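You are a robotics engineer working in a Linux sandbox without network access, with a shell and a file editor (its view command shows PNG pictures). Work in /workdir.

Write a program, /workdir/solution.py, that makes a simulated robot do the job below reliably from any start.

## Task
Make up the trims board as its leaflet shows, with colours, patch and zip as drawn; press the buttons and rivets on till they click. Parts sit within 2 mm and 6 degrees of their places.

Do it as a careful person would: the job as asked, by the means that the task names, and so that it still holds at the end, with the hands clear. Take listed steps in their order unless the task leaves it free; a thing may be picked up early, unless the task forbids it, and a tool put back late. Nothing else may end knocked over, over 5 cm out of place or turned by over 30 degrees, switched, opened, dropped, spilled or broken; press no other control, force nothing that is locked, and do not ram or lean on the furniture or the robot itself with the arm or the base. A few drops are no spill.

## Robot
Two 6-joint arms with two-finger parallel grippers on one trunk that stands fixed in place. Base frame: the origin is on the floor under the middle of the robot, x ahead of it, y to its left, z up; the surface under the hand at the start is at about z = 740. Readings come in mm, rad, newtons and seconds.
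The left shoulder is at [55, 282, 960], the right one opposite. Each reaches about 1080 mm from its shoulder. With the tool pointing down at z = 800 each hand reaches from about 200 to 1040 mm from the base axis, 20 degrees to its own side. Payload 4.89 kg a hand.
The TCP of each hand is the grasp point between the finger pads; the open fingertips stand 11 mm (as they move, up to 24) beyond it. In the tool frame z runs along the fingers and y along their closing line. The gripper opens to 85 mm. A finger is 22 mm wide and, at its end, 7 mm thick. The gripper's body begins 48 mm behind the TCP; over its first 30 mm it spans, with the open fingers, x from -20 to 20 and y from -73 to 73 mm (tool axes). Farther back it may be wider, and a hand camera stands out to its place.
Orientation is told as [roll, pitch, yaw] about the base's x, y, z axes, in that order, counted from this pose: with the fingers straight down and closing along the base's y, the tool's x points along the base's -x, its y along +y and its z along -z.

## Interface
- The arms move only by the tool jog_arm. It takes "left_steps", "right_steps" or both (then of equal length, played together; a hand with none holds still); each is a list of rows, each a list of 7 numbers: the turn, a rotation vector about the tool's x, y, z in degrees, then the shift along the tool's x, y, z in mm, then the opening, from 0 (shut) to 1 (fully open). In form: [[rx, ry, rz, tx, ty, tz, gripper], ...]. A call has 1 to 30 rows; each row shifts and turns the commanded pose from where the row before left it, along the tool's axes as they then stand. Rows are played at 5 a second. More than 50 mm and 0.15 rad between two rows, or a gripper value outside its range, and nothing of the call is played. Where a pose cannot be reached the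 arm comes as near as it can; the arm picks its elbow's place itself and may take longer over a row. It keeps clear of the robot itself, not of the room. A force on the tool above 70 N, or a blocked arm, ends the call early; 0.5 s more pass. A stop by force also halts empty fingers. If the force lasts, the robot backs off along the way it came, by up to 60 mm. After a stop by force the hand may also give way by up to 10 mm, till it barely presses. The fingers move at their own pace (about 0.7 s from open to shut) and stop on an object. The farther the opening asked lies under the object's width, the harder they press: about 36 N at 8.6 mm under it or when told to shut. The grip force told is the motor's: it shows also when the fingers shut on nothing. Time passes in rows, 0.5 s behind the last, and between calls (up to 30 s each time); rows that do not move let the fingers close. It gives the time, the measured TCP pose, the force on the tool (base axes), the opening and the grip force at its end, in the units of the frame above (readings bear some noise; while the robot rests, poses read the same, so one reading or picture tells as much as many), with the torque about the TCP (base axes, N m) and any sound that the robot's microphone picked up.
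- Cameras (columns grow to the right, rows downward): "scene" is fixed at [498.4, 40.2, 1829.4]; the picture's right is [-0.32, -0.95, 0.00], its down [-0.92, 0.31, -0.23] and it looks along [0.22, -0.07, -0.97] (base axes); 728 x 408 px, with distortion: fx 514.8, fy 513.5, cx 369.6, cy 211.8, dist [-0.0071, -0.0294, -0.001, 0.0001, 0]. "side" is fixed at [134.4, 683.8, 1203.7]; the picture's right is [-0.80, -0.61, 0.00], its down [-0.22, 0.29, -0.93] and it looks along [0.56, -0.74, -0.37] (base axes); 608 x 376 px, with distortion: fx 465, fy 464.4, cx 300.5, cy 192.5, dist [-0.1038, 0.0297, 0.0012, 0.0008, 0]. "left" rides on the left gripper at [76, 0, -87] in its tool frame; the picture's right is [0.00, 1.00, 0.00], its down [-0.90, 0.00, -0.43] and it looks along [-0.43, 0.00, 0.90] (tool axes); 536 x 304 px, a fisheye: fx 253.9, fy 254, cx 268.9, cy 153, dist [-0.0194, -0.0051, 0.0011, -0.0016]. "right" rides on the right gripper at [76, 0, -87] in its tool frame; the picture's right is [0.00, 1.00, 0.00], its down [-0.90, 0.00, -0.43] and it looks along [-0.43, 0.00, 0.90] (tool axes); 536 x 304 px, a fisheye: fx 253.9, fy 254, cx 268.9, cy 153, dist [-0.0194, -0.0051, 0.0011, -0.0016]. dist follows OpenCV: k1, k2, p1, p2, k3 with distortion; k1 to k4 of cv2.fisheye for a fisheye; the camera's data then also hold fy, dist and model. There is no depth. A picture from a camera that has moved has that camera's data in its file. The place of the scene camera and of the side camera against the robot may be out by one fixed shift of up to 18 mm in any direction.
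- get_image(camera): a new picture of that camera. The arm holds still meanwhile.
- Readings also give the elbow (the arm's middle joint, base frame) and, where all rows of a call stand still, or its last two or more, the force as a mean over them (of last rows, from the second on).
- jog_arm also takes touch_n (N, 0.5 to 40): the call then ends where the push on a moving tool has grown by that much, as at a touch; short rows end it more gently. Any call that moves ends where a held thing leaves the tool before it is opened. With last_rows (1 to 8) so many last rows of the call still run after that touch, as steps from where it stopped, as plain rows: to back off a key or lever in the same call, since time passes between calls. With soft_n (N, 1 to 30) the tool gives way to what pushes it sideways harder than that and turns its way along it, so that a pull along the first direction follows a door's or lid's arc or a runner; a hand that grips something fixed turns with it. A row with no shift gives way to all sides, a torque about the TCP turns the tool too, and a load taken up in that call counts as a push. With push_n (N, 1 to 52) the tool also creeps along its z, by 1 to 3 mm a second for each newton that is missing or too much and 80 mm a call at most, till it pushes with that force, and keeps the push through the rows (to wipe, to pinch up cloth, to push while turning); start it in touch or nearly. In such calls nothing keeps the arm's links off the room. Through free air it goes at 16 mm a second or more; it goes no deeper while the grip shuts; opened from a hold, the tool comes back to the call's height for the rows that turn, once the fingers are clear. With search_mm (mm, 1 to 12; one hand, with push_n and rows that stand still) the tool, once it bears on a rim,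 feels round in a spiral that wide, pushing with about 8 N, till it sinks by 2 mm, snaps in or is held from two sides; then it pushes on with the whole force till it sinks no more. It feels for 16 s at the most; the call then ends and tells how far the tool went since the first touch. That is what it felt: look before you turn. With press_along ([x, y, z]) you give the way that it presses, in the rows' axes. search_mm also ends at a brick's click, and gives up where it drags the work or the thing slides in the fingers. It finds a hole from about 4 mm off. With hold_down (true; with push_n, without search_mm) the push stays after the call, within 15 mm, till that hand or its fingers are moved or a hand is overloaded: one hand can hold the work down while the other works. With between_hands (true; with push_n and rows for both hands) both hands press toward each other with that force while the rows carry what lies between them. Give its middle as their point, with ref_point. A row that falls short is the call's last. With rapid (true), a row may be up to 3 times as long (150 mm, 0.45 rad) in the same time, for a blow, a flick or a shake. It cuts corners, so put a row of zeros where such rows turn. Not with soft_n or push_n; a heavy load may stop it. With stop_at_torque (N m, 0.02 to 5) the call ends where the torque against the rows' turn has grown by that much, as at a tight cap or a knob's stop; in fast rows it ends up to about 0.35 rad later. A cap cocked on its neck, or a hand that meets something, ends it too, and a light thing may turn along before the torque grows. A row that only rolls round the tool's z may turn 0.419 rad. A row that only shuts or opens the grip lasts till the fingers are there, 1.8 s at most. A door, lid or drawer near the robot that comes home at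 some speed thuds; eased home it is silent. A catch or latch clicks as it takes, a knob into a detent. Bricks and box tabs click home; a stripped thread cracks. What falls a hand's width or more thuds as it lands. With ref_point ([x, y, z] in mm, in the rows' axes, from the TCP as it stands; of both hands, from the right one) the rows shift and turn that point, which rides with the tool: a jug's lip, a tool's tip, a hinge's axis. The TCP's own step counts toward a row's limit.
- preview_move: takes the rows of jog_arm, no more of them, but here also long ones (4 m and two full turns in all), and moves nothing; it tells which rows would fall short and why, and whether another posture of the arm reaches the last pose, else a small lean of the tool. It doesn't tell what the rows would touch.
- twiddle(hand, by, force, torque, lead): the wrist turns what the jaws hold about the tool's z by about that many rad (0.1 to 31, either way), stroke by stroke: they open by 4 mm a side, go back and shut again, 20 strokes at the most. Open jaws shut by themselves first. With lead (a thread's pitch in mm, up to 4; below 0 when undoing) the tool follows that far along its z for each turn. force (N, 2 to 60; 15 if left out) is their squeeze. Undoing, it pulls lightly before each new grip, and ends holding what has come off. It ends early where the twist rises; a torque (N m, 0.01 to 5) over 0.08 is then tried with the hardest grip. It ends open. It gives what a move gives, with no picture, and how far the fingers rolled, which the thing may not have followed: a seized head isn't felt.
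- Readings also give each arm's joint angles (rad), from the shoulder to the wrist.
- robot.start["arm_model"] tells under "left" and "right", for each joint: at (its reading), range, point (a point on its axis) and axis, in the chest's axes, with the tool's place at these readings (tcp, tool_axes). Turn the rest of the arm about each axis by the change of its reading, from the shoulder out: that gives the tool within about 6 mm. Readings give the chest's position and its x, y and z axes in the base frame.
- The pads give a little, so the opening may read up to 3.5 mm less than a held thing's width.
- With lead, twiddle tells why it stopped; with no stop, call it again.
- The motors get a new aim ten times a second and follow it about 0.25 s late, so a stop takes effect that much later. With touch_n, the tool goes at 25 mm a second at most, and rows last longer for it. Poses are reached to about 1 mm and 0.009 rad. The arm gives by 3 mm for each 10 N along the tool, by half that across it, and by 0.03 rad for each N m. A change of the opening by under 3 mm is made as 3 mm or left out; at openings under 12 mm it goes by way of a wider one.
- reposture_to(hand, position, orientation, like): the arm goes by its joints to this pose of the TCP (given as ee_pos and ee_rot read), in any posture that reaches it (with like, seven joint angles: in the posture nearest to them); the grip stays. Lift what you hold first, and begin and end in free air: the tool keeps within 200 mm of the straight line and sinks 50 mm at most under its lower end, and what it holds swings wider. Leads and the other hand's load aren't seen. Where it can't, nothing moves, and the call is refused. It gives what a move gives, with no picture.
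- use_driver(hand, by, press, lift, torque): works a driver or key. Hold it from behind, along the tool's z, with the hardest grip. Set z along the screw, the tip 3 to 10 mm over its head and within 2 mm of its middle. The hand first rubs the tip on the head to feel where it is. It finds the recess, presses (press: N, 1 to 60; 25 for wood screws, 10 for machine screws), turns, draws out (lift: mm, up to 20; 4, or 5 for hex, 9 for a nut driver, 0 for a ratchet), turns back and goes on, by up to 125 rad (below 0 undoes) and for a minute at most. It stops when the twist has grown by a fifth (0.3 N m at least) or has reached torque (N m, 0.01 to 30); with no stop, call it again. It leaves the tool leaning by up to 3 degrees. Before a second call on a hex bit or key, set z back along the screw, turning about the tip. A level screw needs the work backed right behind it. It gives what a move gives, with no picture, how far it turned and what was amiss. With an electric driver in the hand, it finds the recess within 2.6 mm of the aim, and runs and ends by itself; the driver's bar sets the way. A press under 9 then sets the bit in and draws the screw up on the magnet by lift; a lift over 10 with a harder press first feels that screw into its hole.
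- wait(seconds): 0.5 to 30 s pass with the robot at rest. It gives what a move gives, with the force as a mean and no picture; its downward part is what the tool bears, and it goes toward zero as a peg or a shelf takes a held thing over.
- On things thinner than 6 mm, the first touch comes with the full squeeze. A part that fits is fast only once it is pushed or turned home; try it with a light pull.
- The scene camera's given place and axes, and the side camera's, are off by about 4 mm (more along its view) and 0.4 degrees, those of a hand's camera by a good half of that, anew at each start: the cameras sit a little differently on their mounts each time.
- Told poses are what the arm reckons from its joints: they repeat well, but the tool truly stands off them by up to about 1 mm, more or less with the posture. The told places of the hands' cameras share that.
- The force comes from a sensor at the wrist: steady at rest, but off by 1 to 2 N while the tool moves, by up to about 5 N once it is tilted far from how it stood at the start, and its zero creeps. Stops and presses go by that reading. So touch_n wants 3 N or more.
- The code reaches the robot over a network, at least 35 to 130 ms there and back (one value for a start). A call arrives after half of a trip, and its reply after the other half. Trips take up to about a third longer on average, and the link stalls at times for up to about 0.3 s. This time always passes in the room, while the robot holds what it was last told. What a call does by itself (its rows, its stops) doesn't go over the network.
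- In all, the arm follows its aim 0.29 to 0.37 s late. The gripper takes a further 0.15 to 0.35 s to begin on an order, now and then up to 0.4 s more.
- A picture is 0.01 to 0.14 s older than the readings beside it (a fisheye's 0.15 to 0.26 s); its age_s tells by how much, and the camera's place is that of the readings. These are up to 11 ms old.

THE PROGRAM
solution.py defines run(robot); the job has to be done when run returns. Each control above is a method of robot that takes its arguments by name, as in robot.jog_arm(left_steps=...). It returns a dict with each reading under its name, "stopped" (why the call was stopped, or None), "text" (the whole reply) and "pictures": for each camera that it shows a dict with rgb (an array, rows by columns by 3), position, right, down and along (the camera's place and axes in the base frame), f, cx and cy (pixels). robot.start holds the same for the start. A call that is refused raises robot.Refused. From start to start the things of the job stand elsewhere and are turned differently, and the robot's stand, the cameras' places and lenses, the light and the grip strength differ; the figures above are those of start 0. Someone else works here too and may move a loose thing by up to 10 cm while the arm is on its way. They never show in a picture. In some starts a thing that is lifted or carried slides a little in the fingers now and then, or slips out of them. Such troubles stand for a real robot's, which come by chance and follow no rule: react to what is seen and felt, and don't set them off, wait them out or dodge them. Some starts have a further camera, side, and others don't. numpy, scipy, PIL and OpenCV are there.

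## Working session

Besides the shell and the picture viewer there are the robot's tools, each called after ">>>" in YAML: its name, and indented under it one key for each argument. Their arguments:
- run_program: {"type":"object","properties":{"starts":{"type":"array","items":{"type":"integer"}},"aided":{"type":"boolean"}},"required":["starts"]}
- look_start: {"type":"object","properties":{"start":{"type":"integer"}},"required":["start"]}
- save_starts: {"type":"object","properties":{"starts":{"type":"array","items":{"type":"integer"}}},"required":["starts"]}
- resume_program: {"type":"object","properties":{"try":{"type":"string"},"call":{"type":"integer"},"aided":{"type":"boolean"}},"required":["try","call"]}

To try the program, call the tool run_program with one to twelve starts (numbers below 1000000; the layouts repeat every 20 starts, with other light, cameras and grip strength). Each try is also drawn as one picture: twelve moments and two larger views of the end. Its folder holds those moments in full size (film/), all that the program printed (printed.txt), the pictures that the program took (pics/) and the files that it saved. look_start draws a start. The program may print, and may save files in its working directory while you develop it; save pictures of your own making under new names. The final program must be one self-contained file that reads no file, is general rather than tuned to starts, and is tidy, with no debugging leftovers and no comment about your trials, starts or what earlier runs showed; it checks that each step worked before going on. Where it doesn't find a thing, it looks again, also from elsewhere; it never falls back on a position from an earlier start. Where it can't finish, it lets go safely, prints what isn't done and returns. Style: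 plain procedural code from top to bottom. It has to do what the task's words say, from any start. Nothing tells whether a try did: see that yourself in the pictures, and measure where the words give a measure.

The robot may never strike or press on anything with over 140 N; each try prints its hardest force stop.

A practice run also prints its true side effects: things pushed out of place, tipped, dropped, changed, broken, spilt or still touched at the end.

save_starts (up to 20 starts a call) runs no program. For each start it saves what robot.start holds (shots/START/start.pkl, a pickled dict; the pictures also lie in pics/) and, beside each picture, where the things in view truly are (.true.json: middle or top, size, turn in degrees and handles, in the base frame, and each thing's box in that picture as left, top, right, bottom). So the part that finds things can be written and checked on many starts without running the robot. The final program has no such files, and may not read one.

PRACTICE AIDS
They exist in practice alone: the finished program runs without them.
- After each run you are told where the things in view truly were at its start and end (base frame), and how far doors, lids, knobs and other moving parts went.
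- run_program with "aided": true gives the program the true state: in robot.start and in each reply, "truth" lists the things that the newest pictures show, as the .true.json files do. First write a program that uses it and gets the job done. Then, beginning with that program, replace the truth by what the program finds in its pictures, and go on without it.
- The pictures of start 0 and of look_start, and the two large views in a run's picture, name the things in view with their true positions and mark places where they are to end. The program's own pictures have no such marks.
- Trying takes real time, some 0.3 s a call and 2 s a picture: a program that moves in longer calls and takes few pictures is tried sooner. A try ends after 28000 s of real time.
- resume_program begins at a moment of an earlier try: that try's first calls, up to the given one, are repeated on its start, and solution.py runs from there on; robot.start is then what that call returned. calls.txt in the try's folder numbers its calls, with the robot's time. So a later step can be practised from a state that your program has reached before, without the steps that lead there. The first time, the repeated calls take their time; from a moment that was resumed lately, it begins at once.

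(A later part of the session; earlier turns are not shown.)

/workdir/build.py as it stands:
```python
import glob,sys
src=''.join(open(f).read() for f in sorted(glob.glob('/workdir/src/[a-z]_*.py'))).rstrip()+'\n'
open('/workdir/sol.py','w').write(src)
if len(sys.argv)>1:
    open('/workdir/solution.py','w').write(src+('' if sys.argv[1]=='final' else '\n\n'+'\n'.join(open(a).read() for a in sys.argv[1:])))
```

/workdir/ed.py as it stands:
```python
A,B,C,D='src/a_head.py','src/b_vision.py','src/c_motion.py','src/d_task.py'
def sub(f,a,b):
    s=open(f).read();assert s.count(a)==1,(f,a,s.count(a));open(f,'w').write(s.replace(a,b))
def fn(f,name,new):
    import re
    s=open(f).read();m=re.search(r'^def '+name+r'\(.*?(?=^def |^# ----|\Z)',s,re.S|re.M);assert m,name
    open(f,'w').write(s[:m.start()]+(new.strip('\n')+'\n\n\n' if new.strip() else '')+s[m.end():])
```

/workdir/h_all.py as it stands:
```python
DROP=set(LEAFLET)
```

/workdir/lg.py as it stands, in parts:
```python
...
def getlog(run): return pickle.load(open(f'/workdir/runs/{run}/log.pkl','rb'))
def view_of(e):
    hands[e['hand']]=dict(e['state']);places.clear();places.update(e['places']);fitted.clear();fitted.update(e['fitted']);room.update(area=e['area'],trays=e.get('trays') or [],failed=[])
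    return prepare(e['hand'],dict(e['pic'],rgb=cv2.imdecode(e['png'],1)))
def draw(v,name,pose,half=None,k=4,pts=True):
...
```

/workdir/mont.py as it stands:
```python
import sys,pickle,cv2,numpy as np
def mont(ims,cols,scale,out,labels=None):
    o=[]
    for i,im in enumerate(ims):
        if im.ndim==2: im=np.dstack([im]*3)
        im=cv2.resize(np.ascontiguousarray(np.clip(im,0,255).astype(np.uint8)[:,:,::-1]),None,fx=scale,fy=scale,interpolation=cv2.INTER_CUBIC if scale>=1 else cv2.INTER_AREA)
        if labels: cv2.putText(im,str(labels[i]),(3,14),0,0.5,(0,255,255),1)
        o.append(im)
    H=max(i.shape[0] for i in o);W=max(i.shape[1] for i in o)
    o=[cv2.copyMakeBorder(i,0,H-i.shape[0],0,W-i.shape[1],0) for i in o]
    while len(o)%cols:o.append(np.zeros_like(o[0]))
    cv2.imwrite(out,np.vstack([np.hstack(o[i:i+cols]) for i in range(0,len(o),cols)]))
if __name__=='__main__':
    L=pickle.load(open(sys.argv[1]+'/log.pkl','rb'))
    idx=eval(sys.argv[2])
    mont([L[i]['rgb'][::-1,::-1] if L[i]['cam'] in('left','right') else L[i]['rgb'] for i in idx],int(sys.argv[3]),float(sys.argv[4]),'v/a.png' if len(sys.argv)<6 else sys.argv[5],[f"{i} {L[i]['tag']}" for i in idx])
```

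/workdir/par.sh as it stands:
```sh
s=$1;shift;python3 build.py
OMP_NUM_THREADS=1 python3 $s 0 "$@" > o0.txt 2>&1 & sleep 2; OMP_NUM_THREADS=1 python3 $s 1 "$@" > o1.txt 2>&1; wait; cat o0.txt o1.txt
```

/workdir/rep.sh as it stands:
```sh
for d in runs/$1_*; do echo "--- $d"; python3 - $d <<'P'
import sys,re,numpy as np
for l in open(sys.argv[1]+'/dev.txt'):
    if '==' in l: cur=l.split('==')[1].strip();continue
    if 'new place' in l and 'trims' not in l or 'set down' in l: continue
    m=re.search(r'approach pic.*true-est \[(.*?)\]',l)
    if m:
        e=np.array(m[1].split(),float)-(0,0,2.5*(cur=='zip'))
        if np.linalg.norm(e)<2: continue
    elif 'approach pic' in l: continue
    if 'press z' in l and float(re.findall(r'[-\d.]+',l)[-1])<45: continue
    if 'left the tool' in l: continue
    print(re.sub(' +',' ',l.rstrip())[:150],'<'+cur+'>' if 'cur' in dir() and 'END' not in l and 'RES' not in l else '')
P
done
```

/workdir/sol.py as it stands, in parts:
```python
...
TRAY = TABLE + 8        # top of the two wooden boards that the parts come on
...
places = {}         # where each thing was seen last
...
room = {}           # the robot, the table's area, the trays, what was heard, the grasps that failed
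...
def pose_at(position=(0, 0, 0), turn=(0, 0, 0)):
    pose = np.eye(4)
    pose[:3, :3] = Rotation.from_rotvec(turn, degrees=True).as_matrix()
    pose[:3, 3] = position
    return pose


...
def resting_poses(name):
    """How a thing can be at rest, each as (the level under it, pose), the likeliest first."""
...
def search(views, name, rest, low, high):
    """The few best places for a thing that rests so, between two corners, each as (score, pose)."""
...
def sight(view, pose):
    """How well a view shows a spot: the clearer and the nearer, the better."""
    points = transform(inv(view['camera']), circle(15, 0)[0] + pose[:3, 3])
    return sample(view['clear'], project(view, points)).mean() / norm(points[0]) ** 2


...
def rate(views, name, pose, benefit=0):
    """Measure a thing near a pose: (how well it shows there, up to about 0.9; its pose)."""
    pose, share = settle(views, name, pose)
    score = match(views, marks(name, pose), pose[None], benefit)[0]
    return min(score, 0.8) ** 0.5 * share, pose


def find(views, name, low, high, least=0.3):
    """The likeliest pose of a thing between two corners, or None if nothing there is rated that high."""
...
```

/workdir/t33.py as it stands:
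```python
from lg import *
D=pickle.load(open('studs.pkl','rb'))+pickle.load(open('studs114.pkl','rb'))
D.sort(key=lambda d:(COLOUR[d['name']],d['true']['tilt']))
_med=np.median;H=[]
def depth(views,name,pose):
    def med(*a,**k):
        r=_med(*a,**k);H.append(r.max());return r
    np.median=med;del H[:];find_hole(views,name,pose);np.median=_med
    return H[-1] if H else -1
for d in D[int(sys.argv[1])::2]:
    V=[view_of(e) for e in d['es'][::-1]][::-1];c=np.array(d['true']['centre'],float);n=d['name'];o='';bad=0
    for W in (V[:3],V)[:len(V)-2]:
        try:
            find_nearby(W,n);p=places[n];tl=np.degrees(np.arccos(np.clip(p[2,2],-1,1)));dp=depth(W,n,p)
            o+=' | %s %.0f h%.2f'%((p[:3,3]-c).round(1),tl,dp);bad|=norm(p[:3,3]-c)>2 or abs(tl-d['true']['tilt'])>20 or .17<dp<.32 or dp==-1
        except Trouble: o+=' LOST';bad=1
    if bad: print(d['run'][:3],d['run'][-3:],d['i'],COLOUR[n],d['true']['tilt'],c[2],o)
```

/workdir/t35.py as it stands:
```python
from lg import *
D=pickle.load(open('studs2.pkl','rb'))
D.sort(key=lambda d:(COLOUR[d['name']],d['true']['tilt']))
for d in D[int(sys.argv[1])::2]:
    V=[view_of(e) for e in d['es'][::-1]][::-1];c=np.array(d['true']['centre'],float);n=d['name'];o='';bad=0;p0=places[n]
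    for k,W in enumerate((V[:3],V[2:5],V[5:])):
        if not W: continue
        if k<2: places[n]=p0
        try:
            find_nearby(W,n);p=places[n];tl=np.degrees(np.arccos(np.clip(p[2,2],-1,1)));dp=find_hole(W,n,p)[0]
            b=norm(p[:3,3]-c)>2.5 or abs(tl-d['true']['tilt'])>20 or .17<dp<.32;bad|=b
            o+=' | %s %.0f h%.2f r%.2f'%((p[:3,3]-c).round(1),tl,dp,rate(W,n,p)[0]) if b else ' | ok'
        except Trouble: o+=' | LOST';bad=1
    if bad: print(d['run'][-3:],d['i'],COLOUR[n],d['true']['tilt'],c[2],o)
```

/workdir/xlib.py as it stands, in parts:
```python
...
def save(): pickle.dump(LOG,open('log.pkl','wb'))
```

```bash
cd /workdir && ls runs | tail -20; bash rep.sh 029 | cut -c1-140 | grep -v "load pic\|nearby moved" | awk '/^---/{print;next} /TROUBLE|RESULT|END|SLID/{print}' | head -120
```

```text
026_start115
026_start116
026_start117
026_start118
026_start119
027_start101
027_start114
027_start117
028_start200
028_start203
028_start205
028_start208
028_start211
028_start214
029_start201
029_start202
029_start207
029_start209
029_start213
029_start217
--- runs/029_start201
1418.7 TROUBLE find_nearby the red button is not where it was pic 176 <red button>
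1474.8 TROUBLE find_nearby the red button is not where it was pic 187 <red button>
1833.1 TROUBLE approach no hand can take the white spool where it is pic 242 <white spool>
1833.1 TROUBLE slide_free the white spool cannot be slid free pic 242 <white spool>
1932.6 TROUBLE approach no hand can take the white spool where it is pic 264 <white spool>
1932.6 TROUBLE slide_free the white spool cannot be slid free pic 264 <white spool>
2042.1 TROUBLE approach no hand can take the white spool where it is pic 286 <white spool>
2042.1 TROUBLE slide_free the white spool cannot be slid free pic 286 <white spool>
2090.0 TROUBLE approach no hand can take the white spool where it is pic 296 <white spool>
2090.0 TROUBLE slide_free the white spool cannot be slid free pic 296 <white spool>
2185.1 TROUBLE approach no hand can take the white spool where it is pic 314 <white spool>
2185.1 TROUBLE slide_free the white spool cannot be slid free pic 314 <white spool>
2231.1 TROUBLE approach no hand can take the white spool where it is pic 324 <white spool>
2231.1 TROUBLE slide_free the white spool cannot be slid free pic 324 <white spool>
2319.4 TROUBLE approach no hand can take the white spool where it is pic 342 <white spool>
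2319.4 TROUBLE slide_free the white spool cannot be slid free pic 342 <white spool>
2368.1 TROUBLE approach no hand can take the white spool where it is pic 352 <white spool>
2368.1 TROUBLE slide_free the white spool cannot be slid free pic 352 <white spool>
2455.9 TROUBLE approach no hand can take the white spool where it is pic 370 <white spool>
2455.9 TROUBLE slide_free the white spool cannot be slid free pic 370 <white spool>
2502.0 TROUBLE approach no hand can take the white spool where it is pic 380 <white spool>
2502.0 TROUBLE slide_free the white spool cannot be slid free pic 380 <white spool>
2576.0 TROUBLE approach no hand can take the white spool where it is pic 394 <white spool>
2576.0 TROUBLE slide_free the white spool cannot be slid free pic 394 <white spool>
2576.0 TROUBLE fit the white spool could not be put on pic 394 <white spool>
2583.7 RESULT ['white spool 57.2 dz 0.0 tilt 0', 'green spool 115.2 dz 0.0 tilt 0'] 
2583.7 END cpu 575 pics 395 ['green spool', 'white spool'] 
--- runs/029_start202
 864.9 TROUBLE move the left hand lost its part pic 123 <silver button>
 960.1 TROUBLE find_nearby the silver button is not where it was pic 137 <silver button>
1083.3 TROUBLE find_nearby the silver button is not where it was pic 159 <silver button>
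1202.2 TROUBLE find_nearby the silver button is not where it was pic 181 <silver button>
1319.8 TROUBLE find_nearby the silver button is not where it was pic 203 <silver button>
1441.4 TROUBLE find_nearby the silver button is not where it was pic 225 <silver button>
1562.3 TROUBLE find_nearby the silver button is not where it was pic 247 <silver button>
1682.3 TROUBLE find_nearby the silver button is not where it was pic 269 <silver button>
1815.0 TROUBLE find_nearby the silver button is not where it was pic 291 <silver button>
1951.5 TROUBLE find_nearby the silver button is not where it was pic 313 <silver button>
2084.0 TROUBLE find_nearby the silver button is not where it was pic 335 <silver button>
2084.0 TROUBLE fit the silver button could not be put on pic 335 <silver button>
2091.1 RESULT ['silver button 42.1 dz 0.0 tilt 0', 'black button 84.1 dz 0.0 tilt 0', 'red button 126.1 dz 0.0 tilt 0', 'yellow spool 309.9 
2091.1 END cpu 706 pics 336 ['black button', 'green spool', 'red button', 'silver button', 'white spool', 'yellow spool'] 
--- runs/029_start207
 87.5 TROUBLE move the right hand lost its part pic 15 <zip>
1687.1 TROUBLE fit the gold button could not be put on pic 308 <gold button>
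1692.0 RESULT ['gold button 70.6 dz 7.0 tilt 56', 'silver button 55.3 dz 7.0 tilt 56', 'black button 68.1 dz 7.0 tilt 56', 'red button 98.8 
1692.0 END cpu 314 pics 309 ['black button', 'gold button', 'green spool', 'red button', 'silver button', 'white spool', 'yellow spool'] 
--- runs/029_start209
 293.3 TROUBLE move the right hand lost its part pic 46 <patch>
 367.6 TROUBLE move the right hand lost its part pic 57 <patch>
 435.5 TROUBLE move the right hand lost its part pic 68 <patch>
 522.8 TROUBLE pick something is in the way at the patch pic 83 <patch>
 594.3 TROUBLE pick the fingers missed the patch pic 94 <patch>
 666.8 TROUBLE pick the fingers missed the patch pic 105 <patch>
 744.7 TROUBLE pick something is in the way at the patch pic 120 <patch>
 812.7 TROUBLE move the right hand lost its part pic 131 <patch>
 884.2 TROUBLE pick the fingers missed the patch pic 142 <patch>
 965.5 TROUBLE pick something is in the way at the patch pic 157 <patch>
1031.7 TROUBLE pick something is in the way at the patch pic 168 <patch>
1031.7 TROUBLE fit the patch could not be put on pic 168 <patch>
1036.0 RESULT ['patch 186.1 dz 5.0 tilt 11', 'first rivet 363.6 dz -2.0 tilt 0', 'second rivet 415.4 dz -2.0 tilt 0', 'gold button 205.3 dz 
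1036.0 END cpu 275 pics 169 ['black button', 'first rivet', 'gold button', 'green spool', 'patch', 'red button', 'second rivet', 'silver but
--- runs/029_start213
1014.6 TROUBLE find_nearby the silver button is not where it was pic 138 <silver button>
1066.4 TROUBLE find_nearby the silver button is not where it was pic 148 <silver button>
1190.0 TROUBLE find_nearby the silver button is not where it was pic 170 <silver button>
2150.8 RESULT ok 
2150.8 END cpu 359 pics 305 [] 
--- runs/029_start217
1292.4 TROUBLE fit the zip could not be put on pic 224 <zip>
1303.2 RESULT ['zip 67.0 dz 28.0 tilt 0', 'patch 211.4 dz 3.0 tilt 0', 'first rivet 277.5 dz -2.0 tilt 0', 'second rivet 304.1 dz -2.0 tilt 
1303.2 END cpu 490 pics 225 ['black button', 'first rivet', 'gold button', 'green spool', 'patch', 'red button', 'second rivet', 'silver but
```

```bash
cd /workdir && (timeout 550 bash par.sh t33.py | cut -c1-160) ; python3 build.py harness.py h_all.py h_drop2.py
```

```text
026 114 522 black 150 762.0  | [-0.8 -0.5 -2.8] 0 h0.08 | [-0.9 -0.6 -2.8] 0 h0.13
026 114 686 black 150 762.0  | [-1.9 -1.6  4.3] 180 h0.32 | [-1.2 -2.9 -1.1] 49 h0.24
026 114 478 black 180 764.0  | [-1.4 -2.4  0.5] 180 h0.26 | [-1.4 -2.5  0.7] 180 h0.52
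022 rt1 41 copper 61 754.0  | [-0.6 -2.3 -0.3] 0 h0.11 | [-0.5 -0.8 -0.3] 61 h0.07
027 117 81 copper 61 746.0  | [-0.9 -0.6 -2.5] 0 h0.11 | [-0.9 -0.6 -2.5] 0 h0.08
022 t16 138 silver 152 763.0  | [-2.1 -1.5 -2.1] 49 h0.23 | [0.3 1.  3.7] 180 h0.53
026 114 642 black 150 762.0  | [-1.6 -1.1 -2.8] 0 h0.14 | [-1.8 -1.1 -2.8] 0 h0.16
026 114 422 black 180 759.0  | [8.6 2.6 0.2] 180 h0.63 | [8.8 2.6 0.2] 180 h0.67
026 114 569 black 180 764.0  | [-0.4 -2.4  0.1] 180 h0.55 | [-0.4 -2.3 -0. ] 180 h0.60
022 t16 116 silver 148 764.0  | [-0.1 -0.4  2.5] 180 h0.57 | [-0.3  0.2  2.1] 180 h0.62
022 t16 124 silver 155 763.0  | [ 0.7 -0.3  1.3] 180 h0.70 | [ 0.6 -0.2  1.2] 180 h0.81
```

```bash
cd /workdir && (timeout 550 bash par.sh t35.py | cut -c1-160) ; python3 build.py harness.py h_all.py h_drop2.py
```

```text
200 158 black 0 745.0  | ok | ok | [2.  1.1 1.9] 49 hnan r0.82
208 134 black 0 745.0  | ok | ok | [-3.5 17.3 16.2] 0 hnan r0.29
208 146 black 0 745.0  | ok | ok | [-0.7  8.2  0.2] 180 hnan r0.41
211 164 black 9 746.0  | ok | ok | [ 2.3 -1.2  0.9] 49 hnan r0.76
200 139 black 180 745.0  | ok | ok | LOST
214 203 black 180 753.0  | ok | ok | [-10.3   1.4   0.2] 0 hnan r0.50
211 66 copper 0 743.0  | ok | ok | LOST
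214 43 copper 180 751.0  | [-0.2  1.2  0.5] 180 h0.25 r0.84 | [-0.1  1.   0.5] 180 h0.26 r0.86 | ok
205 122 silver 180 745.0  | ok | ok | LOST
205 152 silver 180 745.0  | ok | ok | [3.1 1.  0.2] 180 hnan r0.45
211 133 silver 180 753.0  | ok | ok | [16.3  0.4 -7.8] 180 hnan r0.88
208 140 black 0 745.0  | ok | ok | [0.8 5.4 0.2] 180 hnan r0.36
211 177 black 9 746.0  | ok | ok | [0.  1.5 7.2] 0 hnan r0.75
214 185 black 180 753.0  | ok | ok | [ 58.5 -96.9   0.2] 180 hnan r0.73
214 66 copper 180 743.0  | [0.7 0.8 0.5] 180 h0.18 r0.85 | ok | ok
214 219 red 63 756.0  | ok | [ 0.4  0.5 -1.1] 49 h0.18 r0.75 | ok
205 206 red 180 753.0  | ok | ok | [-8.8 -1.   0.2] 0 hnan r0.61
211 200 red 180 753.0  | ok | ok | [-3.6  8.3  0.2] 0 hnan r0.53
208 98 silver 0 745.0  | ok | ok | LOST
200 110 silver 180 759.0  | ok | ok | [ 14.   -0.  -13.8] 0 hnan r0.51
205 139 silver 180 745.0  | ok | ok | LOST
211 127 silver 180 753.0  | ok | ok | [15.8  0.2 -7.8] 180 hnan r0.86
205 97 yellow 49 755.0  | ok | ok | [-8.9  0.1  6.2] 0 hnan r0.56
211 98 yellow 180 745.0  | ok | ok | [ 3.4 -0.6  0.2] 180 hnan r0.63
```

>>> run_program:
  starts: [201,202,207,209,217]
  aided: true

```text
start 201: the program ran to its end; ended at 2424 s after 1168 calls; force stops 0; side effects: none; picture: runs/030_start201/film.png
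truly, at the start (base frame, mm): trims board middle [800.0, -133.0, 761.0], turned 152.0 degrees; sample spool middle [899.0, -493.0, 775.0], turned 139.0 degrees; sample spool middle [941.0, -368.0, 775.0], turned 141.0 degrees; sample spool middle [782.0, -450.0, 775.0], turned 46.0 degrees; waist patch middle [831.0, 107.0, 758.0], turned -91.0 degrees; zip card middle [832.0, -412.0, 761.0], turned -88.0 degrees; tack button middle [926.0, 130.0, 761.0], turned -91.0 degrees; tack button middle [928.0, 230.0, 761.0], turned -91.0 degrees; tack button middle [925.0, 80.0, 761.0], turned -91.0 degrees; tack button middle [927.0, 180.0, 761.0], turned -91.0 degrees; patch rivet middle [833.0, 232.0, 759.0], turned -91.0 degrees; patch rivet middle [832.0, 187.0, 759.0], turned -91.0 degrees
truly, at the end (base frame, mm): trims board middle [800.0, -133.0, 761.0], turned 152.0 degrees; sample spool middle [860.0, -229.0, 781.0], turned 75.0 degrees; sample spool middle [996.0, -449.0, 755.0], turned 2.0 degrees; sample spool middle [782.0, -450.0, 775.0], turned 46.0 degrees; waist patch middle [744.0, -53.0, 755.0], turned 152.0 degrees; zip card middle [836.0, -150.0, 758.0], turned 152.0 degrees; tack button middle [920.0, -131.0, 759.0], turned -49.0 degrees; tack button middle [883.0, -111.0, 759.0], turned 107.0 degrees; tack button middle [846.0, -92.0, 759.0], turned 117.0 degrees; tack button middle [808.0, -72.0, 759.0], turned 165.0 degrees; patch rivet middle [721.0, -40.0, 761.0], turned 97.0 degrees; patch rivet middle [767.0, -65.0, 761.0], turned 21.0 degrees
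Looking again: practice.
Looking again: practice.
Looking again: the left hand lost its part.
Looking again: practice.
Looking again: practice.
Looking again: practice.
Looking again: practice.
Looking again: practice.
Looking again: practice.
Looking again: practice.
Looking again: practice.
Looking again: the white spool cannot be slid free.
Looking again: the white spool cannot be slid free.
Looking again: the white spool cannot be slid free.
Looking again: the white spool cannot be slid free.
Looking again: the white spool cannot be slid free.
Looking again: the white spool cannot be slid free.
Looking again: the white spool cannot be slid free.
Looking again: the white spool cannot be slid free.
Looking again: the white spool cannot be slid free.
Looking again: the white spool cannot be slid free.
Looking again: the white spool cannot be slid free.
Stopped: the white spool could not be put on.
Not done: white spool, green spool

start 202: the program ran to its end; ended at 1955 s after 986 calls; force stops 0; side effects: none; picture: runs/030_start202/film.png
truly, at the start (base frame, mm): trims board middle [674.0, 48.0, 761.0], turned -14.0 degrees; sample spool middle [810.0, -290.0, 775.0], turned 129.0 degrees; sample spool middle [773.0, -125.0, 775.0], turned 150.0 degrees; sample spool middle [720.0, -200.0, 775.0], turned 107.0 degrees; waist patch middle [653.0, 336.0, 758.0], turned -107.0 degrees; zip card middle [665.0, -210.0, 761.0], turned -82.0 degrees; tack button middle [751.0, 332.0, 761.0], turned -107.0 degrees; tack button middle [781.0, 427.0, 761.0], turned -107.0 degrees; tack button middle [736.0, 284.0, 761.0], turned -107.0 degrees; tack button middle [766.0, 380.0, 761.0], turned -107.0 degrees; patch rivet middle [690.0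, 456.0, 759.0], turned -107.0 degrees; patch rivet middle [677.0, 413.0, 759.0], turned -107.0 degrees; button board middle [706.0, 372.0, 749.0], turned -107.0 degrees; spool board middle [710.0, -204.0, 750.0], turned -82.0 degrees; tension bar leaflet middle [954.0, 295.0, 873.0], turned -90.0 degrees
truly, at the end (base frame, mm): trims board middle [674.0, 48.0, 761.0], turned -14.0 degrees; sample spool middle [593.0, 127.0, 781.0], turned -51.0 degrees; sample spool middle [649.0, 113.0, 781.0], turned -64.0 degrees; sample spool middle [706.0, 98.0, 781.0], turned 151.0 degrees; waist patch middle [748.0, -18.0, 755.0], turned -15.0 degrees; zip card middle [635.0, 55.0, 758.0], turned -14.0 degrees; tack button middle [558.0, 17.0, 759.0], turned -155.0 degrees; tack button middle [599.0, 7.0, 759.0], turned 150.0 degrees; tack button middle [639.0, -3.0, 759.0], turned 105.0 degrees; tack button middle [680.0, -14.0, 759.0], turned -113.0 degrees; patch rivet middle [773.0, -24.0, 761.0], turned 145.0 degrees; patch rivet middle [722.0, -11.0, 761.0], turned -151.0 degrees; button board middle [707.0, 372.0, 749.0], turned -107.0 degrees
Looking again: practice.
Looking again: the right hand lost its part.
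Looking again: the right hand lost its part.
Looking again: practice.
Looking again: practice.
Looking again: practice.
Looking again: practice.
Looking again: practice.
Looking again: practice.
Looking again: practice.
Looking again: practice.
Looking again: practice.
Looking again: practice.
The trims board is made up.

start 207: the program ran to its end; ended at 2363 s after 1183 calls; force stops 0; side effects: none; picture: runs/030_start207/film.png
truly, at the start (base frame, mm): trims board middle [708.0, -64.0, 761.0], turned -13.0 degrees; sample spool middle [865.0, -492.0, 755.0], turned 4.0 degrees; sample spool middle [871.0, -369.0, 775.0], turned -176.0 degrees; sample spool middle [760.0, -218.0, 755.0], turned 166.0 degrees; waist patch middle [778.0, 138.0, 758.0], turned -94.0 degrees; zip card middle [785.0, -350.0, 761.0], turned -90.0 degrees; tack button middle [875.0, 156.0, 761.0], turned -94.0 degrees; tack button middle [882.0, 256.0, 761.0], turned -94.0 degrees; tack button middle [871.0, 106.0, 761.0], turned -94.0 degrees; tack button middle [878.0, 206.0, 761.0], turned -94.0 degrees; patch rivet middle [787.0, 262.0, 759.0], turned -94.0 degrees; patch rivet middle [784.0, 217.0, 759.0], turned -94.0 degrees; spool board middle [830.0, -350.0, 750.0], turned -90.0 degrees; trims board leaflet middle [1048.0, -319.0, 873.0], turned -92.0 degrees; button board middle [821.0, 185.0, 749.0], turned -94.0 degrees
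truly, at the end (base frame, mm): trims board middle [708.0, -64.0, 761.0], turned -13.0 degrees; sample spool middle [625.0, 12.0, 781.0], turned 97.0 degrees; sample spool middle [682.0, 0.0, 781.0], turned -99.0 degrees; sample spool middle [738.0, -13.0, 781.0], turned 170.0 degrees; waist patch middle [783.0, -127.0, 755.0], turned -13.0 degrees; zip card middle [668.0, -57.0, 758.0], turned -12.0 degrees; tack button middle [593.0, -98.0, 759.0], turned 2.0 degrees; tack button middle [634.0, -107.0, 759.0], turned 13.0 degrees; tack button middle [675.0, -116.0, 759.0], turned 79.0 degrees; tack button middle [716.0, -126.0, 759.0], turned -167.0 degrees; patch rivet middle [757.0, -122.0, 761.0], turned -154.0 degrees; patch rivet middle [808.0, -133.0, 761.0], turned 141.0 degrees
Looking again: practice.
Looking again: practice.
Looking again: practice.
Looking again: the fingers missed the second rivet.
Looking again: the left hand lost its part.
Looking again: the left hand lost its part.
Looking again: practice.
Looking again: practice.
Looking again: practice.
Looking again: practice.
Looking again: the left hand lost its part.
Looking again: practice.
Looking again: the right hand lost its part.
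Looking again: practice.
Looking again: practice.
The trims board is made up.

start 209: the program ran to its end; ended at 1233 s after 575 calls; force stops 0; side effects: none; picture: runs/030_start209/film.png
truly, at the start (base frame, mm): trims board middle [693.0, -138.0, 761.0], turned -95.0 degrees; sample spool middle [635.0, -443.0, 755.0], turned 88.0 degrees; sample spool middle [831.0, -362.0, 775.0], turned -93.0 degrees; sample spool middle [689.0, -338.0, 775.0], turned 107.0 degrees; waist patch middle [729.0, 83.0, 758.0], turned -80.0 degrees; zip card middle [732.0, -421.0, 761.0], turned -93.0 degrees; tack button middle [818.0, 125.0, 761.0], turned -80.0 degrees; tack button middle [800.0, 223.0, 761.0], turned -80.0 degrees; tack button middle [827.0, 76.0, 761.0], turned -80.0 degrees; tack button middle [809.0, 174.0, 761.0], turned -80.0 degrees; patch rivet middle [707.0, 206.0, 759.0], turned -80.0 degrees; patch rivet middle [715.0, 162.0, 759.0], turned -80.0 degrees; spool board middle [777.0, -424.0, 750.0], turned -93.0 degrees; trims board leaflet middle [1006.0, -359.0, 873.0], turned -88.0 degrees; button board middle [759.0, 140.0, 749.0], turned -80.0 degrees
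truly, at the end (base frame, mm): trims board middle [697.0, -138.0, 761.0], turned -96.0 degrees; sample spool middle [635.0, -443.0, 755.0], turned 88.0 degrees; sample spool middle [831.0, -362.0, 775.0], turned -93.0 degrees; sample spool middle [642.0, -322.0, 755.0], turned 82.0 degrees; waist patch middle [671.0, -95.0, 758.0], turned -94.0 degrees; zip card middle [700.0, -98.0, 758.0], turned -96.0 degrees; tack button middle [818.0, 125.0, 761.0], turned -80.0 degrees; tack button middle [800.0, 223.0, 761.0], turned -80.0 degrees; tack button middle [827.0, 76.0, 761.0], turned -80.0 degrees; tack button middle [809.0, 174.0, 761.0], turned -80.0 degrees; patch rivet middle [707.0, 206.0, 759.0], turned -80.0 degrees; patch rivet middle [715.0, 162.0, 759.0], turned -80.0 degrees; spool board middle [777.0, -424.0, 750.0], turned -93.0 degrees
Looking again: practice.
Looking again: the left hand lost its part.
Looking again: the fingers missed the patch.
Looking again: the fingers missed the patch.
Looking again: the fingers missed the patch.
Looking again: the fingers missed the patch.
Looking again: the fingers missed the patch.
Looking again: something is in the way at the patch.
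Looking again: the fingers missed the patch.
Looking again: the fingers missed the patch.
Looking again: something is in the way at the patch.
Looking again: the fingers missed the patch.
Looking again: the fingers missed the patch.
Stopped: the patch could not be put on.
Not done: patch, first rivet, second rivet, gold button, silver button, black button, red button, yellow spool, white spool, green spool

start 217: the program ran to its end; ended at 2234 s after 1052 calls; force stops 0; side effects: none; picture: runs/030_start217/film.png
truly, at the start (base frame, mm): trims board middle [803.0, 32.0, 761.0], turned -166.0 degrees; sample spool middle [879.0, -396.0, 755.0], turned 165.0 degrees; sample spool middle [949.0, -112.0, 755.0], turned -4.0 degrees; sample spool middle [898.0, -223.0, 775.0], turned 131.0 degrees; waist patch middle [778.0, 254.0, 758.0], turned -100.0 degrees; zip card middle [799.0, -237.0, 761.0], turned -99.0 degrees; tack button middle [876.0, 263.0, 761.0], turned -100.0 degrees; tack button middle [893.0, 361.0, 761.0], turned -100.0 degrees; tack button middle [868.0, 213.0, 761.0], turned -100.0 degrees; tack button middle [885.0, 312.0, 761.0], turned -100.0 degrees; patch rivet middle [799.0, 377.0, 759.0], turned -100.0 degrees; patch rivet middle [792.0, 332.0, 759.0], turned -100.0 degrees; button board middle [826.0, 296.0, 749.0], turned -100.0 degrees; spool board middle [844.0, -244.0, 750.0], turned -99.0 degrees
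truly, at the end (base frame, mm): trims board middle [803.0, 32.0, 761.0], turned -166.0 degrees; sample spool middle [879.0, -396.0, 755.0], turned 165.0 degrees; sample spool middle [949.0, -112.0, 755.0], turned -4.0 degrees; sample spool middle [898.0, -223.0, 775.0], turned 131.0 degrees; waist patch middle [708.0, 54.0, 755.0], turned -166.0 degrees; zip card middle [841.0, 44.0, 758.0], turned -165.0 degrees; tack button middle [890.0, 114.0, 759.0], turned -22.0 degrees; tack button middle [849.0, 104.0, 759.0], turned -55.0 degrees; tack button middle [872.0, 221.0, 756.0], turned -83.0 degrees; tack button middle [884.0, 324.0, 757.0], turned -51.0 degrees; patch rivet middle [732.0, 61.0, 761.0], turned 44.0 degrees; patch rivet middle [682.0, 48.0, 761.0], turned 136.0 degrees
Looking again: practice.
Looking again: practice.
Looking again: practice.
Looking again: practice.
Looking again: practice.
Looking again: the gold button is not where it was.
Looking again: the fingers missed the gold button.
Looking again: practice.
Looking again: the silver button does not show in its place.
Looking again: the black button is not where it was.
Looking again: the black button is not where it was.
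Looking again: the black button is not where it was.
Looking again: the black button is not where it was.
Looking again: the black button is not where it was.
Looking again: the black button is not where it was.
Looking again: the black button is not where it was.
Looking again: the black button is not where it was.
Looking again: the black button is not where it was.
Looking again: there is no room to press the black button.
Looking again: the black button is not where it was.
Looking again: the black button is not where it was.
Stopped: the black button could not be put on.
Not done: black button, red button, yellow spool, white spool, green spool
```

```bash
cd /workdir && for s in 217; do bash rep.sh 030 | awk -v s="start$s" '/^---/{p=index($0,s)} p' | cut -c1-150 | tail -62; done; grep "new place" runs/030_start217/dev.txt | tail -22
```

```text
--- runs/030_start217
 89.5 LET GO <zip>
 209.7 LET GO <patch>
 409.1 LET GO <first rivet>
 483.2 load pic 68 slip [-2. 0. 0.] [0. 0. 0.] sh 0.85 true-est [-1.8 0.6 -0.7] z 775.0 tilt 0 <first rivet>
 542.7 LET GO <second rivet>
 681.8 LET GO <gold button>
 713.3 survey pic 102 ['gold button off 4', 'black button off 310'] <gold button>
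 763.0 TROUBLE find_nearby the gold button is not where it was pic 106 <gold button>
 817.1 survey pic 117 ['gold button off 4', 'black button off 226'] <gold button>
 846.7 gap 0.0 tip z 749.5 F [ 0. -0.4 2.2] <gold button>
 848.4 gap 32.0 tip z 749.0 F [-0.5 -0.3 0.2] <gold button>
 850.3 TROUBLE pick the fingers missed the gold button pic 121 <gold button>
 884.4 survey pic 132 ['black button off 305'] <gold button>
 973.8 nearby moved 10.5 pic 139 true-est [ 0.4 -0.1 -0.2] z 745.0 tilt 0 zz 1.00 <gold button>
1049.8 LET GO <silver button>
1116.6 survey pic 157 ['silver button off 10', 'black button off 144', 'red button off 6'] <silver button>
1128.9 nearby moved 7.0 pic 160 true-est [0.7 0.6 0.1] z 755.0 tilt 49 zz 0.66 <silver button>
1150.4 approach pic 161 left [ 0. 0. 70.] true-est [1.1 0.7 1.8] z 755.0 tilt 49 <silver button>
1184.2 thread True err [1.8 1.5 2.5] [-0.2 -0.2 0.1] F [-0.2 1. 6.7] <silver button>
1188.2 NOT seated silver button sh 0.35 pic 164 <silver button>
1188.2 TROUBLE check_place the silver button does not show in its place pic 164 <silver button>
1220.9 survey pic 175 ['black button off 227', 'red button off 5'] <silver button>
1360.2 TROUBLE find_nearby the black button is not where it was pic 188 <black button>
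1411.5 survey pic 199 ['black button off 157', 'red button off 6'] <black button>
1425.5 nearby moved 17.7 pic 202 true-est [-109.7 86.5 -2.2] z 759.0 tilt 0 zz 1.00 <black button>
1440.8 TROUBLE find_nearby the black button is not where it was pic 203 <black button>
1479.2 survey pic 214 ['black button off 227'] <black button>
1519.9 TROUBLE find_nearby the black button is not where it was pic 217 <black button>
1573.8 survey pic 228 ['black button off 156', 'red button off 6'] <black button>
1587.0 nearby moved 16.7 pic 231 true-est [-109.2 86.6 -2.2] z 759.0 tilt 0 zz 1.00 <black button>
1600.7 TROUBLE find_nearby the black button is not where it was pic 232 <black button>
1638.0 survey pic 243 ['black button off 227', 'red button off 5'] <black button>
1678.5 TROUBLE find_nearby the black button is not where it was pic 246 <black button>
1733.8 survey pic 257 ['black button off 158', 'red button off 6'] <black button>
1747.2 nearby moved 17.2 pic 260 true-est [-110.1 89.3 -2.2] z 759.0 tilt 0 zz 1.00 <black button>
1762.1 TROUBLE find_nearby the black button is not where it was pic 261 <black button>
1800.9 survey pic 272 ['black button off 227'] <black button>
1841.5 TROUBLE find_nearby the black button is not where it was pic 275 <black button>
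1894.5 survey pic 286 ['black button off 141', 'red button off 6'] <black button>
1920.6 TROUBLE find_nearby the black button is not where it was pic 290 <black button>
1957.7 survey pic 301 ['black button off 227'] <black button>
1998.2 TROUBLE find_nearby the black button is not where it was pic 304 <black button>
2052.0 survey pic 315 ['black button off 156', 'red button off 6'] <black button>
2067.1 TROUBLE approach no hand can take the black button where it is pic 318 <black button>
2067.1 TROUBLE slide_free there is no room to press the black button pic 318 <black button>
2102.7 survey pic 329 ['black button off 227', 'red button off 4'] <black button>
2143.4 TROUBLE find_nearby the black button is not where it was pic 332 <black button>
2198.8 survey pic 343 ['black button off 141', 'red button off 6'] <black button>
2225.0 TROUBLE find_nearby the black button is not where it was pic 347 <black button>
2225.0 TROUBLE fit the black button could not be put on pic 347 <black button>
2233.5 RESULT ['black button 41.1 dz 0.0 tilt 0', 'red button 83.1 dz 0.0 tilt 0', 'yellow spool 118.4 dz -26.0 tilt 90', 'white spool 135.6 dz -26.0 
2233.5 END cpu 782 pics 348 ['black button', 'green spool', 'red button', 'white spool', 'yellow spool'] 
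  98.4    new place zip card [802.0, -225.0, 761.0] -102.0 0
 180.7    new place zip card [841.0, 44.0, 758.0] -165.0 0
 214.4    new place waist patch [774.0, 213.0, 752.0] -112.0 15
 341.6    new place waist patch [653.0, 170.0, 741.0] -111.0 0
 383.5    new place waist patch [708.0, 54.0, 755.0] -166.0 0
 412.0    new place patch rivet [789.0, 316.0, 751.0] -101.0 0
 493.3    new place patch rivet [732.0, 61.0, 762.0] 45.0 0
 545.6    new place patch rivet [796.0, 308.0, 751.0] -108.0 0
 637.9    new place patch rivet [682.0, 47.0, 762.0] 136.0 0
 683.9    new place tack button [929.0, 231.0, 749.0] -37.0 156
 683.9    new place tack button [877.0, 218.0, 757.0] -83.0 66
 855.1    new place tack button [932.0, 236.0, 745.0] -24.0 180
 855.1    new place tack button [888.0, 365.0, 761.0] -99.0 0
 855.1    new place tack button [872.0, 221.0, 757.0] -83.0 65
 855.1    new place tack button [880.0, 316.0, 761.0] -99.0 0
 969.5    new place tack button [652.0, 259.0, 745.0] -56.0 0
1008.2    new place tack button [890.0, 114.0, 761.0] -22.0 0
1052.0    new place tack button [878.0, 280.0, 755.0] -83.0 49
1052.0    new place tack button [884.0, 324.0, 757.0] -51.0 72
1188.2    new place tack button [854.0, 108.0, 759.0] -110.0 0
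1295.8    new place tack button [674.0, 170.0, 745.0] -109.0 0
1336.2    new place tack button [849.0, 104.0, 761.0] -55.0 0
```

```bash
cd /workdir && cat lg.py crop.py | head -80; cat e45.py
```

```text
import subprocess;subprocess.run(['python3','/workdir/build.py'])
import sol,glob,pickle,time,sys,os
from sol import *
from mont import mont
np.set_printoptions(suppress=True, precision=2, linewidth=200)
TN={'board':'trims board','zip':'zip card','patch':'waist patch','rivet':'patch rivet','button':'tack button','spool':'sample spool'}
def getlog(run): return pickle.load(open(f'/workdir/runs/{run}/log.pkl','rb'))
def view_of(e):
    hands[e['hand']]=dict(e['state']);places.clear();places.update(e['places']);fitted.clear();fitted.update(e['fitted']);room.update(area=e['area'],trays=e.get('trays') or [],failed=[])
    return prepare(e['hand'],dict(e['pic'],rgb=cv2.imdecode(e['png'],1)))
def draw(v,name,pose,half=None,k=4,pts=True):
    tc=inv(v['camera'])@pose;P,_=outline(name,inv(tc)[:3,3])[:2];uv=project(v,transform(tc,P))
    c=(uv.min(0)+uv.max(0))/2;half=half or int(abs(uv-c).max()+10);o=np.round(c).astype(int)-half
    im=cv2.getRectSubPix(v['rgb'],(2*half+1,)*2,tuple(map(float,np.round(c))));im=cv2.resize(im,None,fx=k,fy=k,interpolation=cv2.INTER_CUBIC)
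    if pts:
        for q in uv: cv2.circle(im,tuple(map(int,(q-o+.5)*k)),1,(0,255,0),-1)
        E=find_edges(v,name,tc,2)
        for q,f in zip(E[1],E[3]):
            if f: cv2.circle(im,tuple(map(int,(q-o+.5)*k)),1,(255,0,255),-1)
    return np.ascontiguousarray(im[::-1,::-1])
def true_of(e,name,near):
    c=[t for t in e['truth'] or [] if t['name']==TN[KIND[name]]]
    return min(c,key=lambda t:norm(t['centre']-near)) if c else None
# usage: crop.py run_dir x y z half k cols i,i,i   : crops of plain pictures round a base-frame point
import sys,json,glob,numpy as np,cv2
from PIL import Image,ImageDraw
import sol
d=sys.argv[1];p=np.array(sys.argv[2:5],float);half,k,cols=map(int,sys.argv[5:8]);ims=[]
for i in sys.argv[8].split(','):
    f=glob.glob(f'{d}/pics/{int(i):03d}_*.png')[0];j=json.load(open(f[:-4]+'.json'))
    u=sol.project(j,sol.transform(np.linalg.inv(sol.camera_pose(j)),p))
    a=np.array(Image.open(f).convert('RGB'));a=(255*(a/255)**.7).astype(np.uint8)
    x,y=u.round().astype(int)
    im=Image.fromarray(a).crop((x-half,y-half,x+half,y+half)).resize((2*half*k,)*2,Image.BICUBIC)
    D=ImageDraw.Draw(im);D.text((2,2),i,fill=(255,255,0));c=(u-(x-half,y-half)+.5)*k;D.ellipse((c[0]-1,c[1]-1,c[0]+1,c[1]+1),fill=(0,255,0));ims.append(im)
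s=2*half*k;W=Image.new('RGB',(s*cols,s*-(-len(ims)//cols)))
for i,im in enumerate(ims):W.paste(im,(s*(i%cols),s*(i//cols)))
W.save('v/a.png')
from ed import *
sub(A,'''CARDS = (''','''# On the trims board a fallen part may also lie higher: on the pegs, on a card, on the buttons.
LEDGES = {'zip': (14, 27), 'patch': (14, 27), 'rivet': (3.5,), 'button': (3.5,), 'spool': (7,)}
CARDS = (''')
sub(B,'''              for level in (TABLE, TRAY, BOARD) if tilt or level != HOLDER[kind]]''',
'''              for level in (TABLE, TRAY, BOARD, *np.add(BOARD, LEDGES[kind])) if tilt or level != HOLDER[kind]]''')
fn(B,'nearest_rest','''
def has_level(name, pose, level):
    """Whether, by what is known of the board, a thing at this spot can rest on this level."""
    if KIND[name] not in ROUND:
        return True
    if KIND[name] == 'spool' or level < BOARD or not over_board(pose):
        return (level >= BOARD) == over_board(pose)
    return (level > BOARD) == any((abs(transform(inv(places[card]), pose[:3, 3])) < HALF[card])[:2].all()
                                  for card in fitted.intersection(CARDS))


def nearest_rest(name, pose):
    """Of the resting poses at the same spot and heading, the one that is most like this pose."""
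    rests = []
    for level, rest in resting_poses(name):
        if has_level(name, pose, level):
            turn = pose[:2, :3] @ rest[:2, :3].T
            yaw = np.degrees(np.arctan2(turn[1, 0] - turn[0, 1], np.trace(turn)))
            rests.append(nudged(rest, (*pose[:2, 3], 0), (0, 0, yaw)))
    return min(rests, key=lambda rest: abs(rest[2, 3] - pose[2, 3]) + norm(turn_between(rest, pose)))
''')
sub(B,'''    if KIND[name] not in ROUND:
        return 1.0
    if level == BOARD or over_board(pose):
        return float(level == BOARD and over_board(pose))
''','''    if KIND[name] not in ROUND or level >= BOARD or over_board(pose):
        return float(has_level(name, pose, level))
''')
sub(B,'''def find(views, name, low, high):
    """The likeliest pose of a thing between two corners, or None if nothing there is like it."""
    last, best_rating, best = places.get(name), 0.3, None
    if last is not None:
        rating, pose = rate(views, name, last, benefit=0.8)
        if rating > best_rating:''','''def find(views, name, low, high, least=0.3):
    """The likeliest pose of a thing between two corners, or None if nothing there is rated that high."""
    last, best_rating, best = places.get(name), least, None
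    if last is not None:
        rating, pose = rate(views, name, last, benefit=0.8)
        if rating > 0.3:''')
sub(D,'''    if pose is None:
        raise Trouble(f'the {name} is not where it was')''','''    if pose is None and len(views) > 2:
        pose = find(views, name, middle[:2] - 25, middle[:2] + 25, least=0.12)
    if pose is None:
        raise Trouble(f'the {name} is not where it was')''')
sub(D,'''    for height, stops in itertools.islice(room['rounds'], len(SURVEYS)):''','''    for least, (height, stops) in zip((0.3, 0.25, 0.18), room['rounds']):''')
sub(D,"pose = find(views, name, *room['area'])","pose = find(views, name, *room['area'], least)")
```

```bash
cd /workdir && cat > t41.py <<'E'
from lg import *
L=getlog('030_start217')
n='black button'
for g in (range(192,200),range(207,215)):
    g=[i for i in g if L[i]['stack'][-1]=='survey']
    print(g,[round(L[i]['state']['pose'][2,3]) for i in g])
ims=[]
for i in list(range(191,200))+list(range(206,215))+[158,159,160,161,162]:
    e=L[i];v=view_of(e);p=pose_at((872,221,756))
    if sight(v,p)>0 and e['hand']=='left':
        im=draw(v,n,p,half=30,k=4,pts=False);im=(255*(im/255)**.7).astype(np.uint8);cv2.putText(im,str(i),(3,14),0,.5,(255,255,0));ims.append(im)
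print(len(ims))
from PIL import Image
while len(ims)%5: ims.append(ims[0]*0)
Image.fromarray(np.vstack([np.hstack(ims[k:k+5]) for k in range(0,len(ims),5)])).save('v/a.png')
E
rm -f v/a.png; python3 t41.py
```

```text
[192, 193, 194, 195, 196, 197, 198, 199] [1000, 1000, 999, 1000, 960, 959, 960, 960]
[207, 208, 209, 210, 211, 212, 213, 214] [930, 930, 930, 930, 930, 930, 930, 931]
13
```

View /workdir/v/a.png

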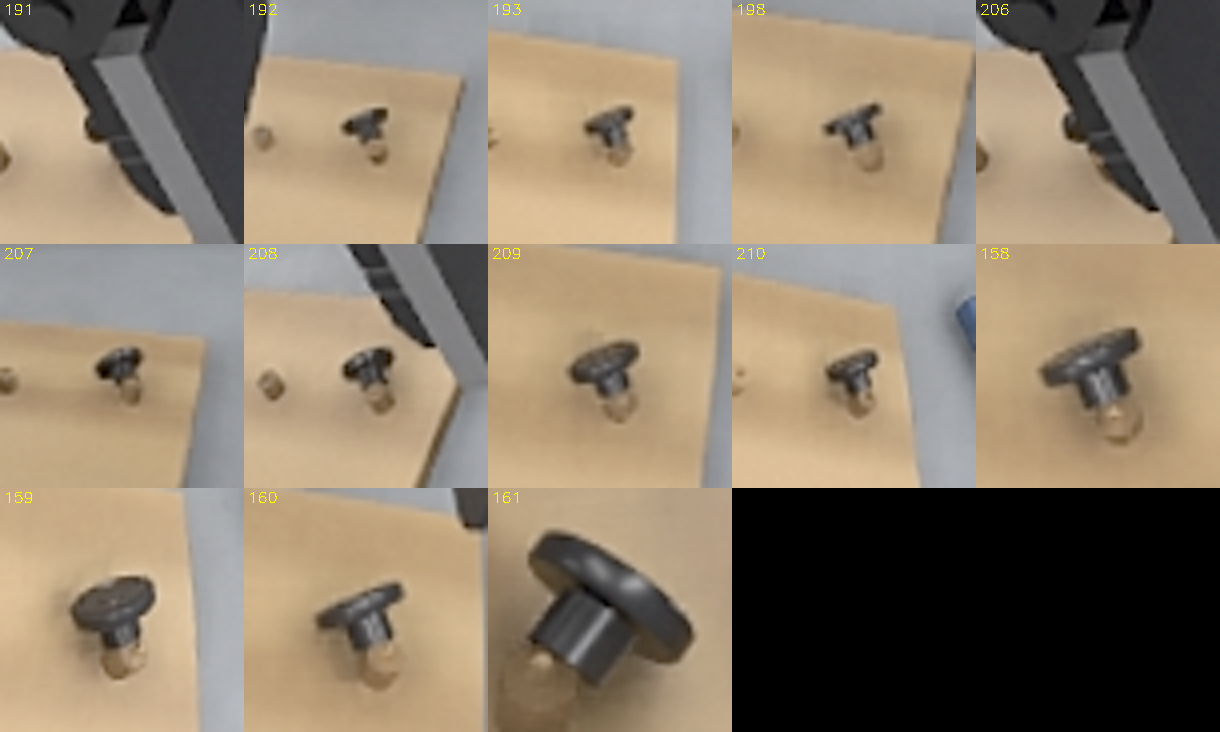

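```bash
cd /workdir && cat > t42.py <<'E'
from lg import *
L=getlog('030_start217')
for n,c in (('black button',(872,221,756.5)),('red button',(884,324,757))):
  for g in (range(192,196),range(196,200),range(207,215),range(158,161)):
    V=[view_of(L[i]) for i in g];places.pop(n,None);c=np.array(c);t0=time.time()
    for k in list(places):
        if k not in fitted and k!='board': places.pop(k)
    o=[]
    for level,rest in resting_poses(n):
        if level==TRAY:
            for score,pose in search(V,n,rest,c[:2]-25,c[:2]+25)[:1]:
                r,p=rate(V,n,pose);o.append('%.0f:s%.2f r%.2f t%.0f e%.1f'%(np.degrees(np.arccos(rest[2,2])),score,r,np.degrees(np.arccos(np.clip(p[2,2],-1,1))),norm(p[:3,3]-c)))
    print(n[:3],g,' | '.join(o))
    if len(g)>3:
        p=find(V,n,*room['area'],.18);print('     ->',None if p is None else (p[:3,3],'%.2f %.2f'%(p[2,2],rate(V,n,p)[0])),'%.0fs'%(time.time()-t0))
E
python3 t42.py
```

```text
bla range(192, 196) 0:s0.29 r0.27 t0 e8.5 | 0:s0.30 r0.26 t0 e3.3 | 180:s0.25 r0.25 t180 e3.8 | 49:s0.19 r0.23 t49 e2.9
     -> (array([1011.76,   24.63,  753.25]), '1.00 0.46') 6s
bla range(196, 200) 0:s0.31 r0.29 t0 e9.3 | 0:s0.33 r0.29 t0 e6.9 | 180:s0.30 r0.23 t180 e4.2 | 49:s0.24 r0.23 t49 e3.0
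     -> (array([1016.57,   22.33,  745.25]), '1.00 0.54') 6s
bla range(207, 215) 0:s0.37 r0.28 t0 e8.2 | 0:s0.42 r0.35 t0 e3.7 | 180:s0.28 r0.22 t180 e4.2 | 49:s0.26 r0.34 t49 e2.0
     -> (array([606.89, 481.37, 761.25]), '1.00 0.49') 11s
bla range(158, 161) 0:s0.44 r0.18 t0 e6.5 | 0:s0.46 r0.29 t180 e4.5 | 180:s0.45 r0.18 t180 e6.4 | 49:s0.57 r0.29 t180 e4.5
red range(192, 196) 0:s0.71 r0.58 t0 e6.0 | 0:s0.80 r0.50 t0 e5.0 | 180:s0.74 r0.49 t180 e4.7 | 49:s0.89 r0.65 t49 e3.9
     -> (array([880.3 , 322.09, 761.25]), '1.00 0.56') 3s
red range(196, 200) 0:s0.72 r0.50 t0 e5.2 | 0:s0.78 r0.48 t0 e6.1 | 180:s0.60 r0.47 t180 e5.7 | 49:s0.76 r0.57 t49 e3.5
     -> (array([882.28, 321.57, 761.25]), '1.00 0.48') 3s
red range(207, 215) 0:s0.65 r0.34 t0 e5.4 | 0:s0.79 r0.43 t0 e5.5 | 180:s0.57 r0.33 t180 e6.8 | 49:s0.79 r0.60 t49 e2.1
     -> (array([884.05, 324.31, 754.9 ]), '0.66 0.58') 5s
red range(158, 161) 0:s0.70 r0.28 t0 e5.3 | 0:s0.79 r0.38 t0 e5.9 | 180:s0.69 r0.30 t0 e5.0 | 49:s0.89 r0.55 t49 e3.2
```

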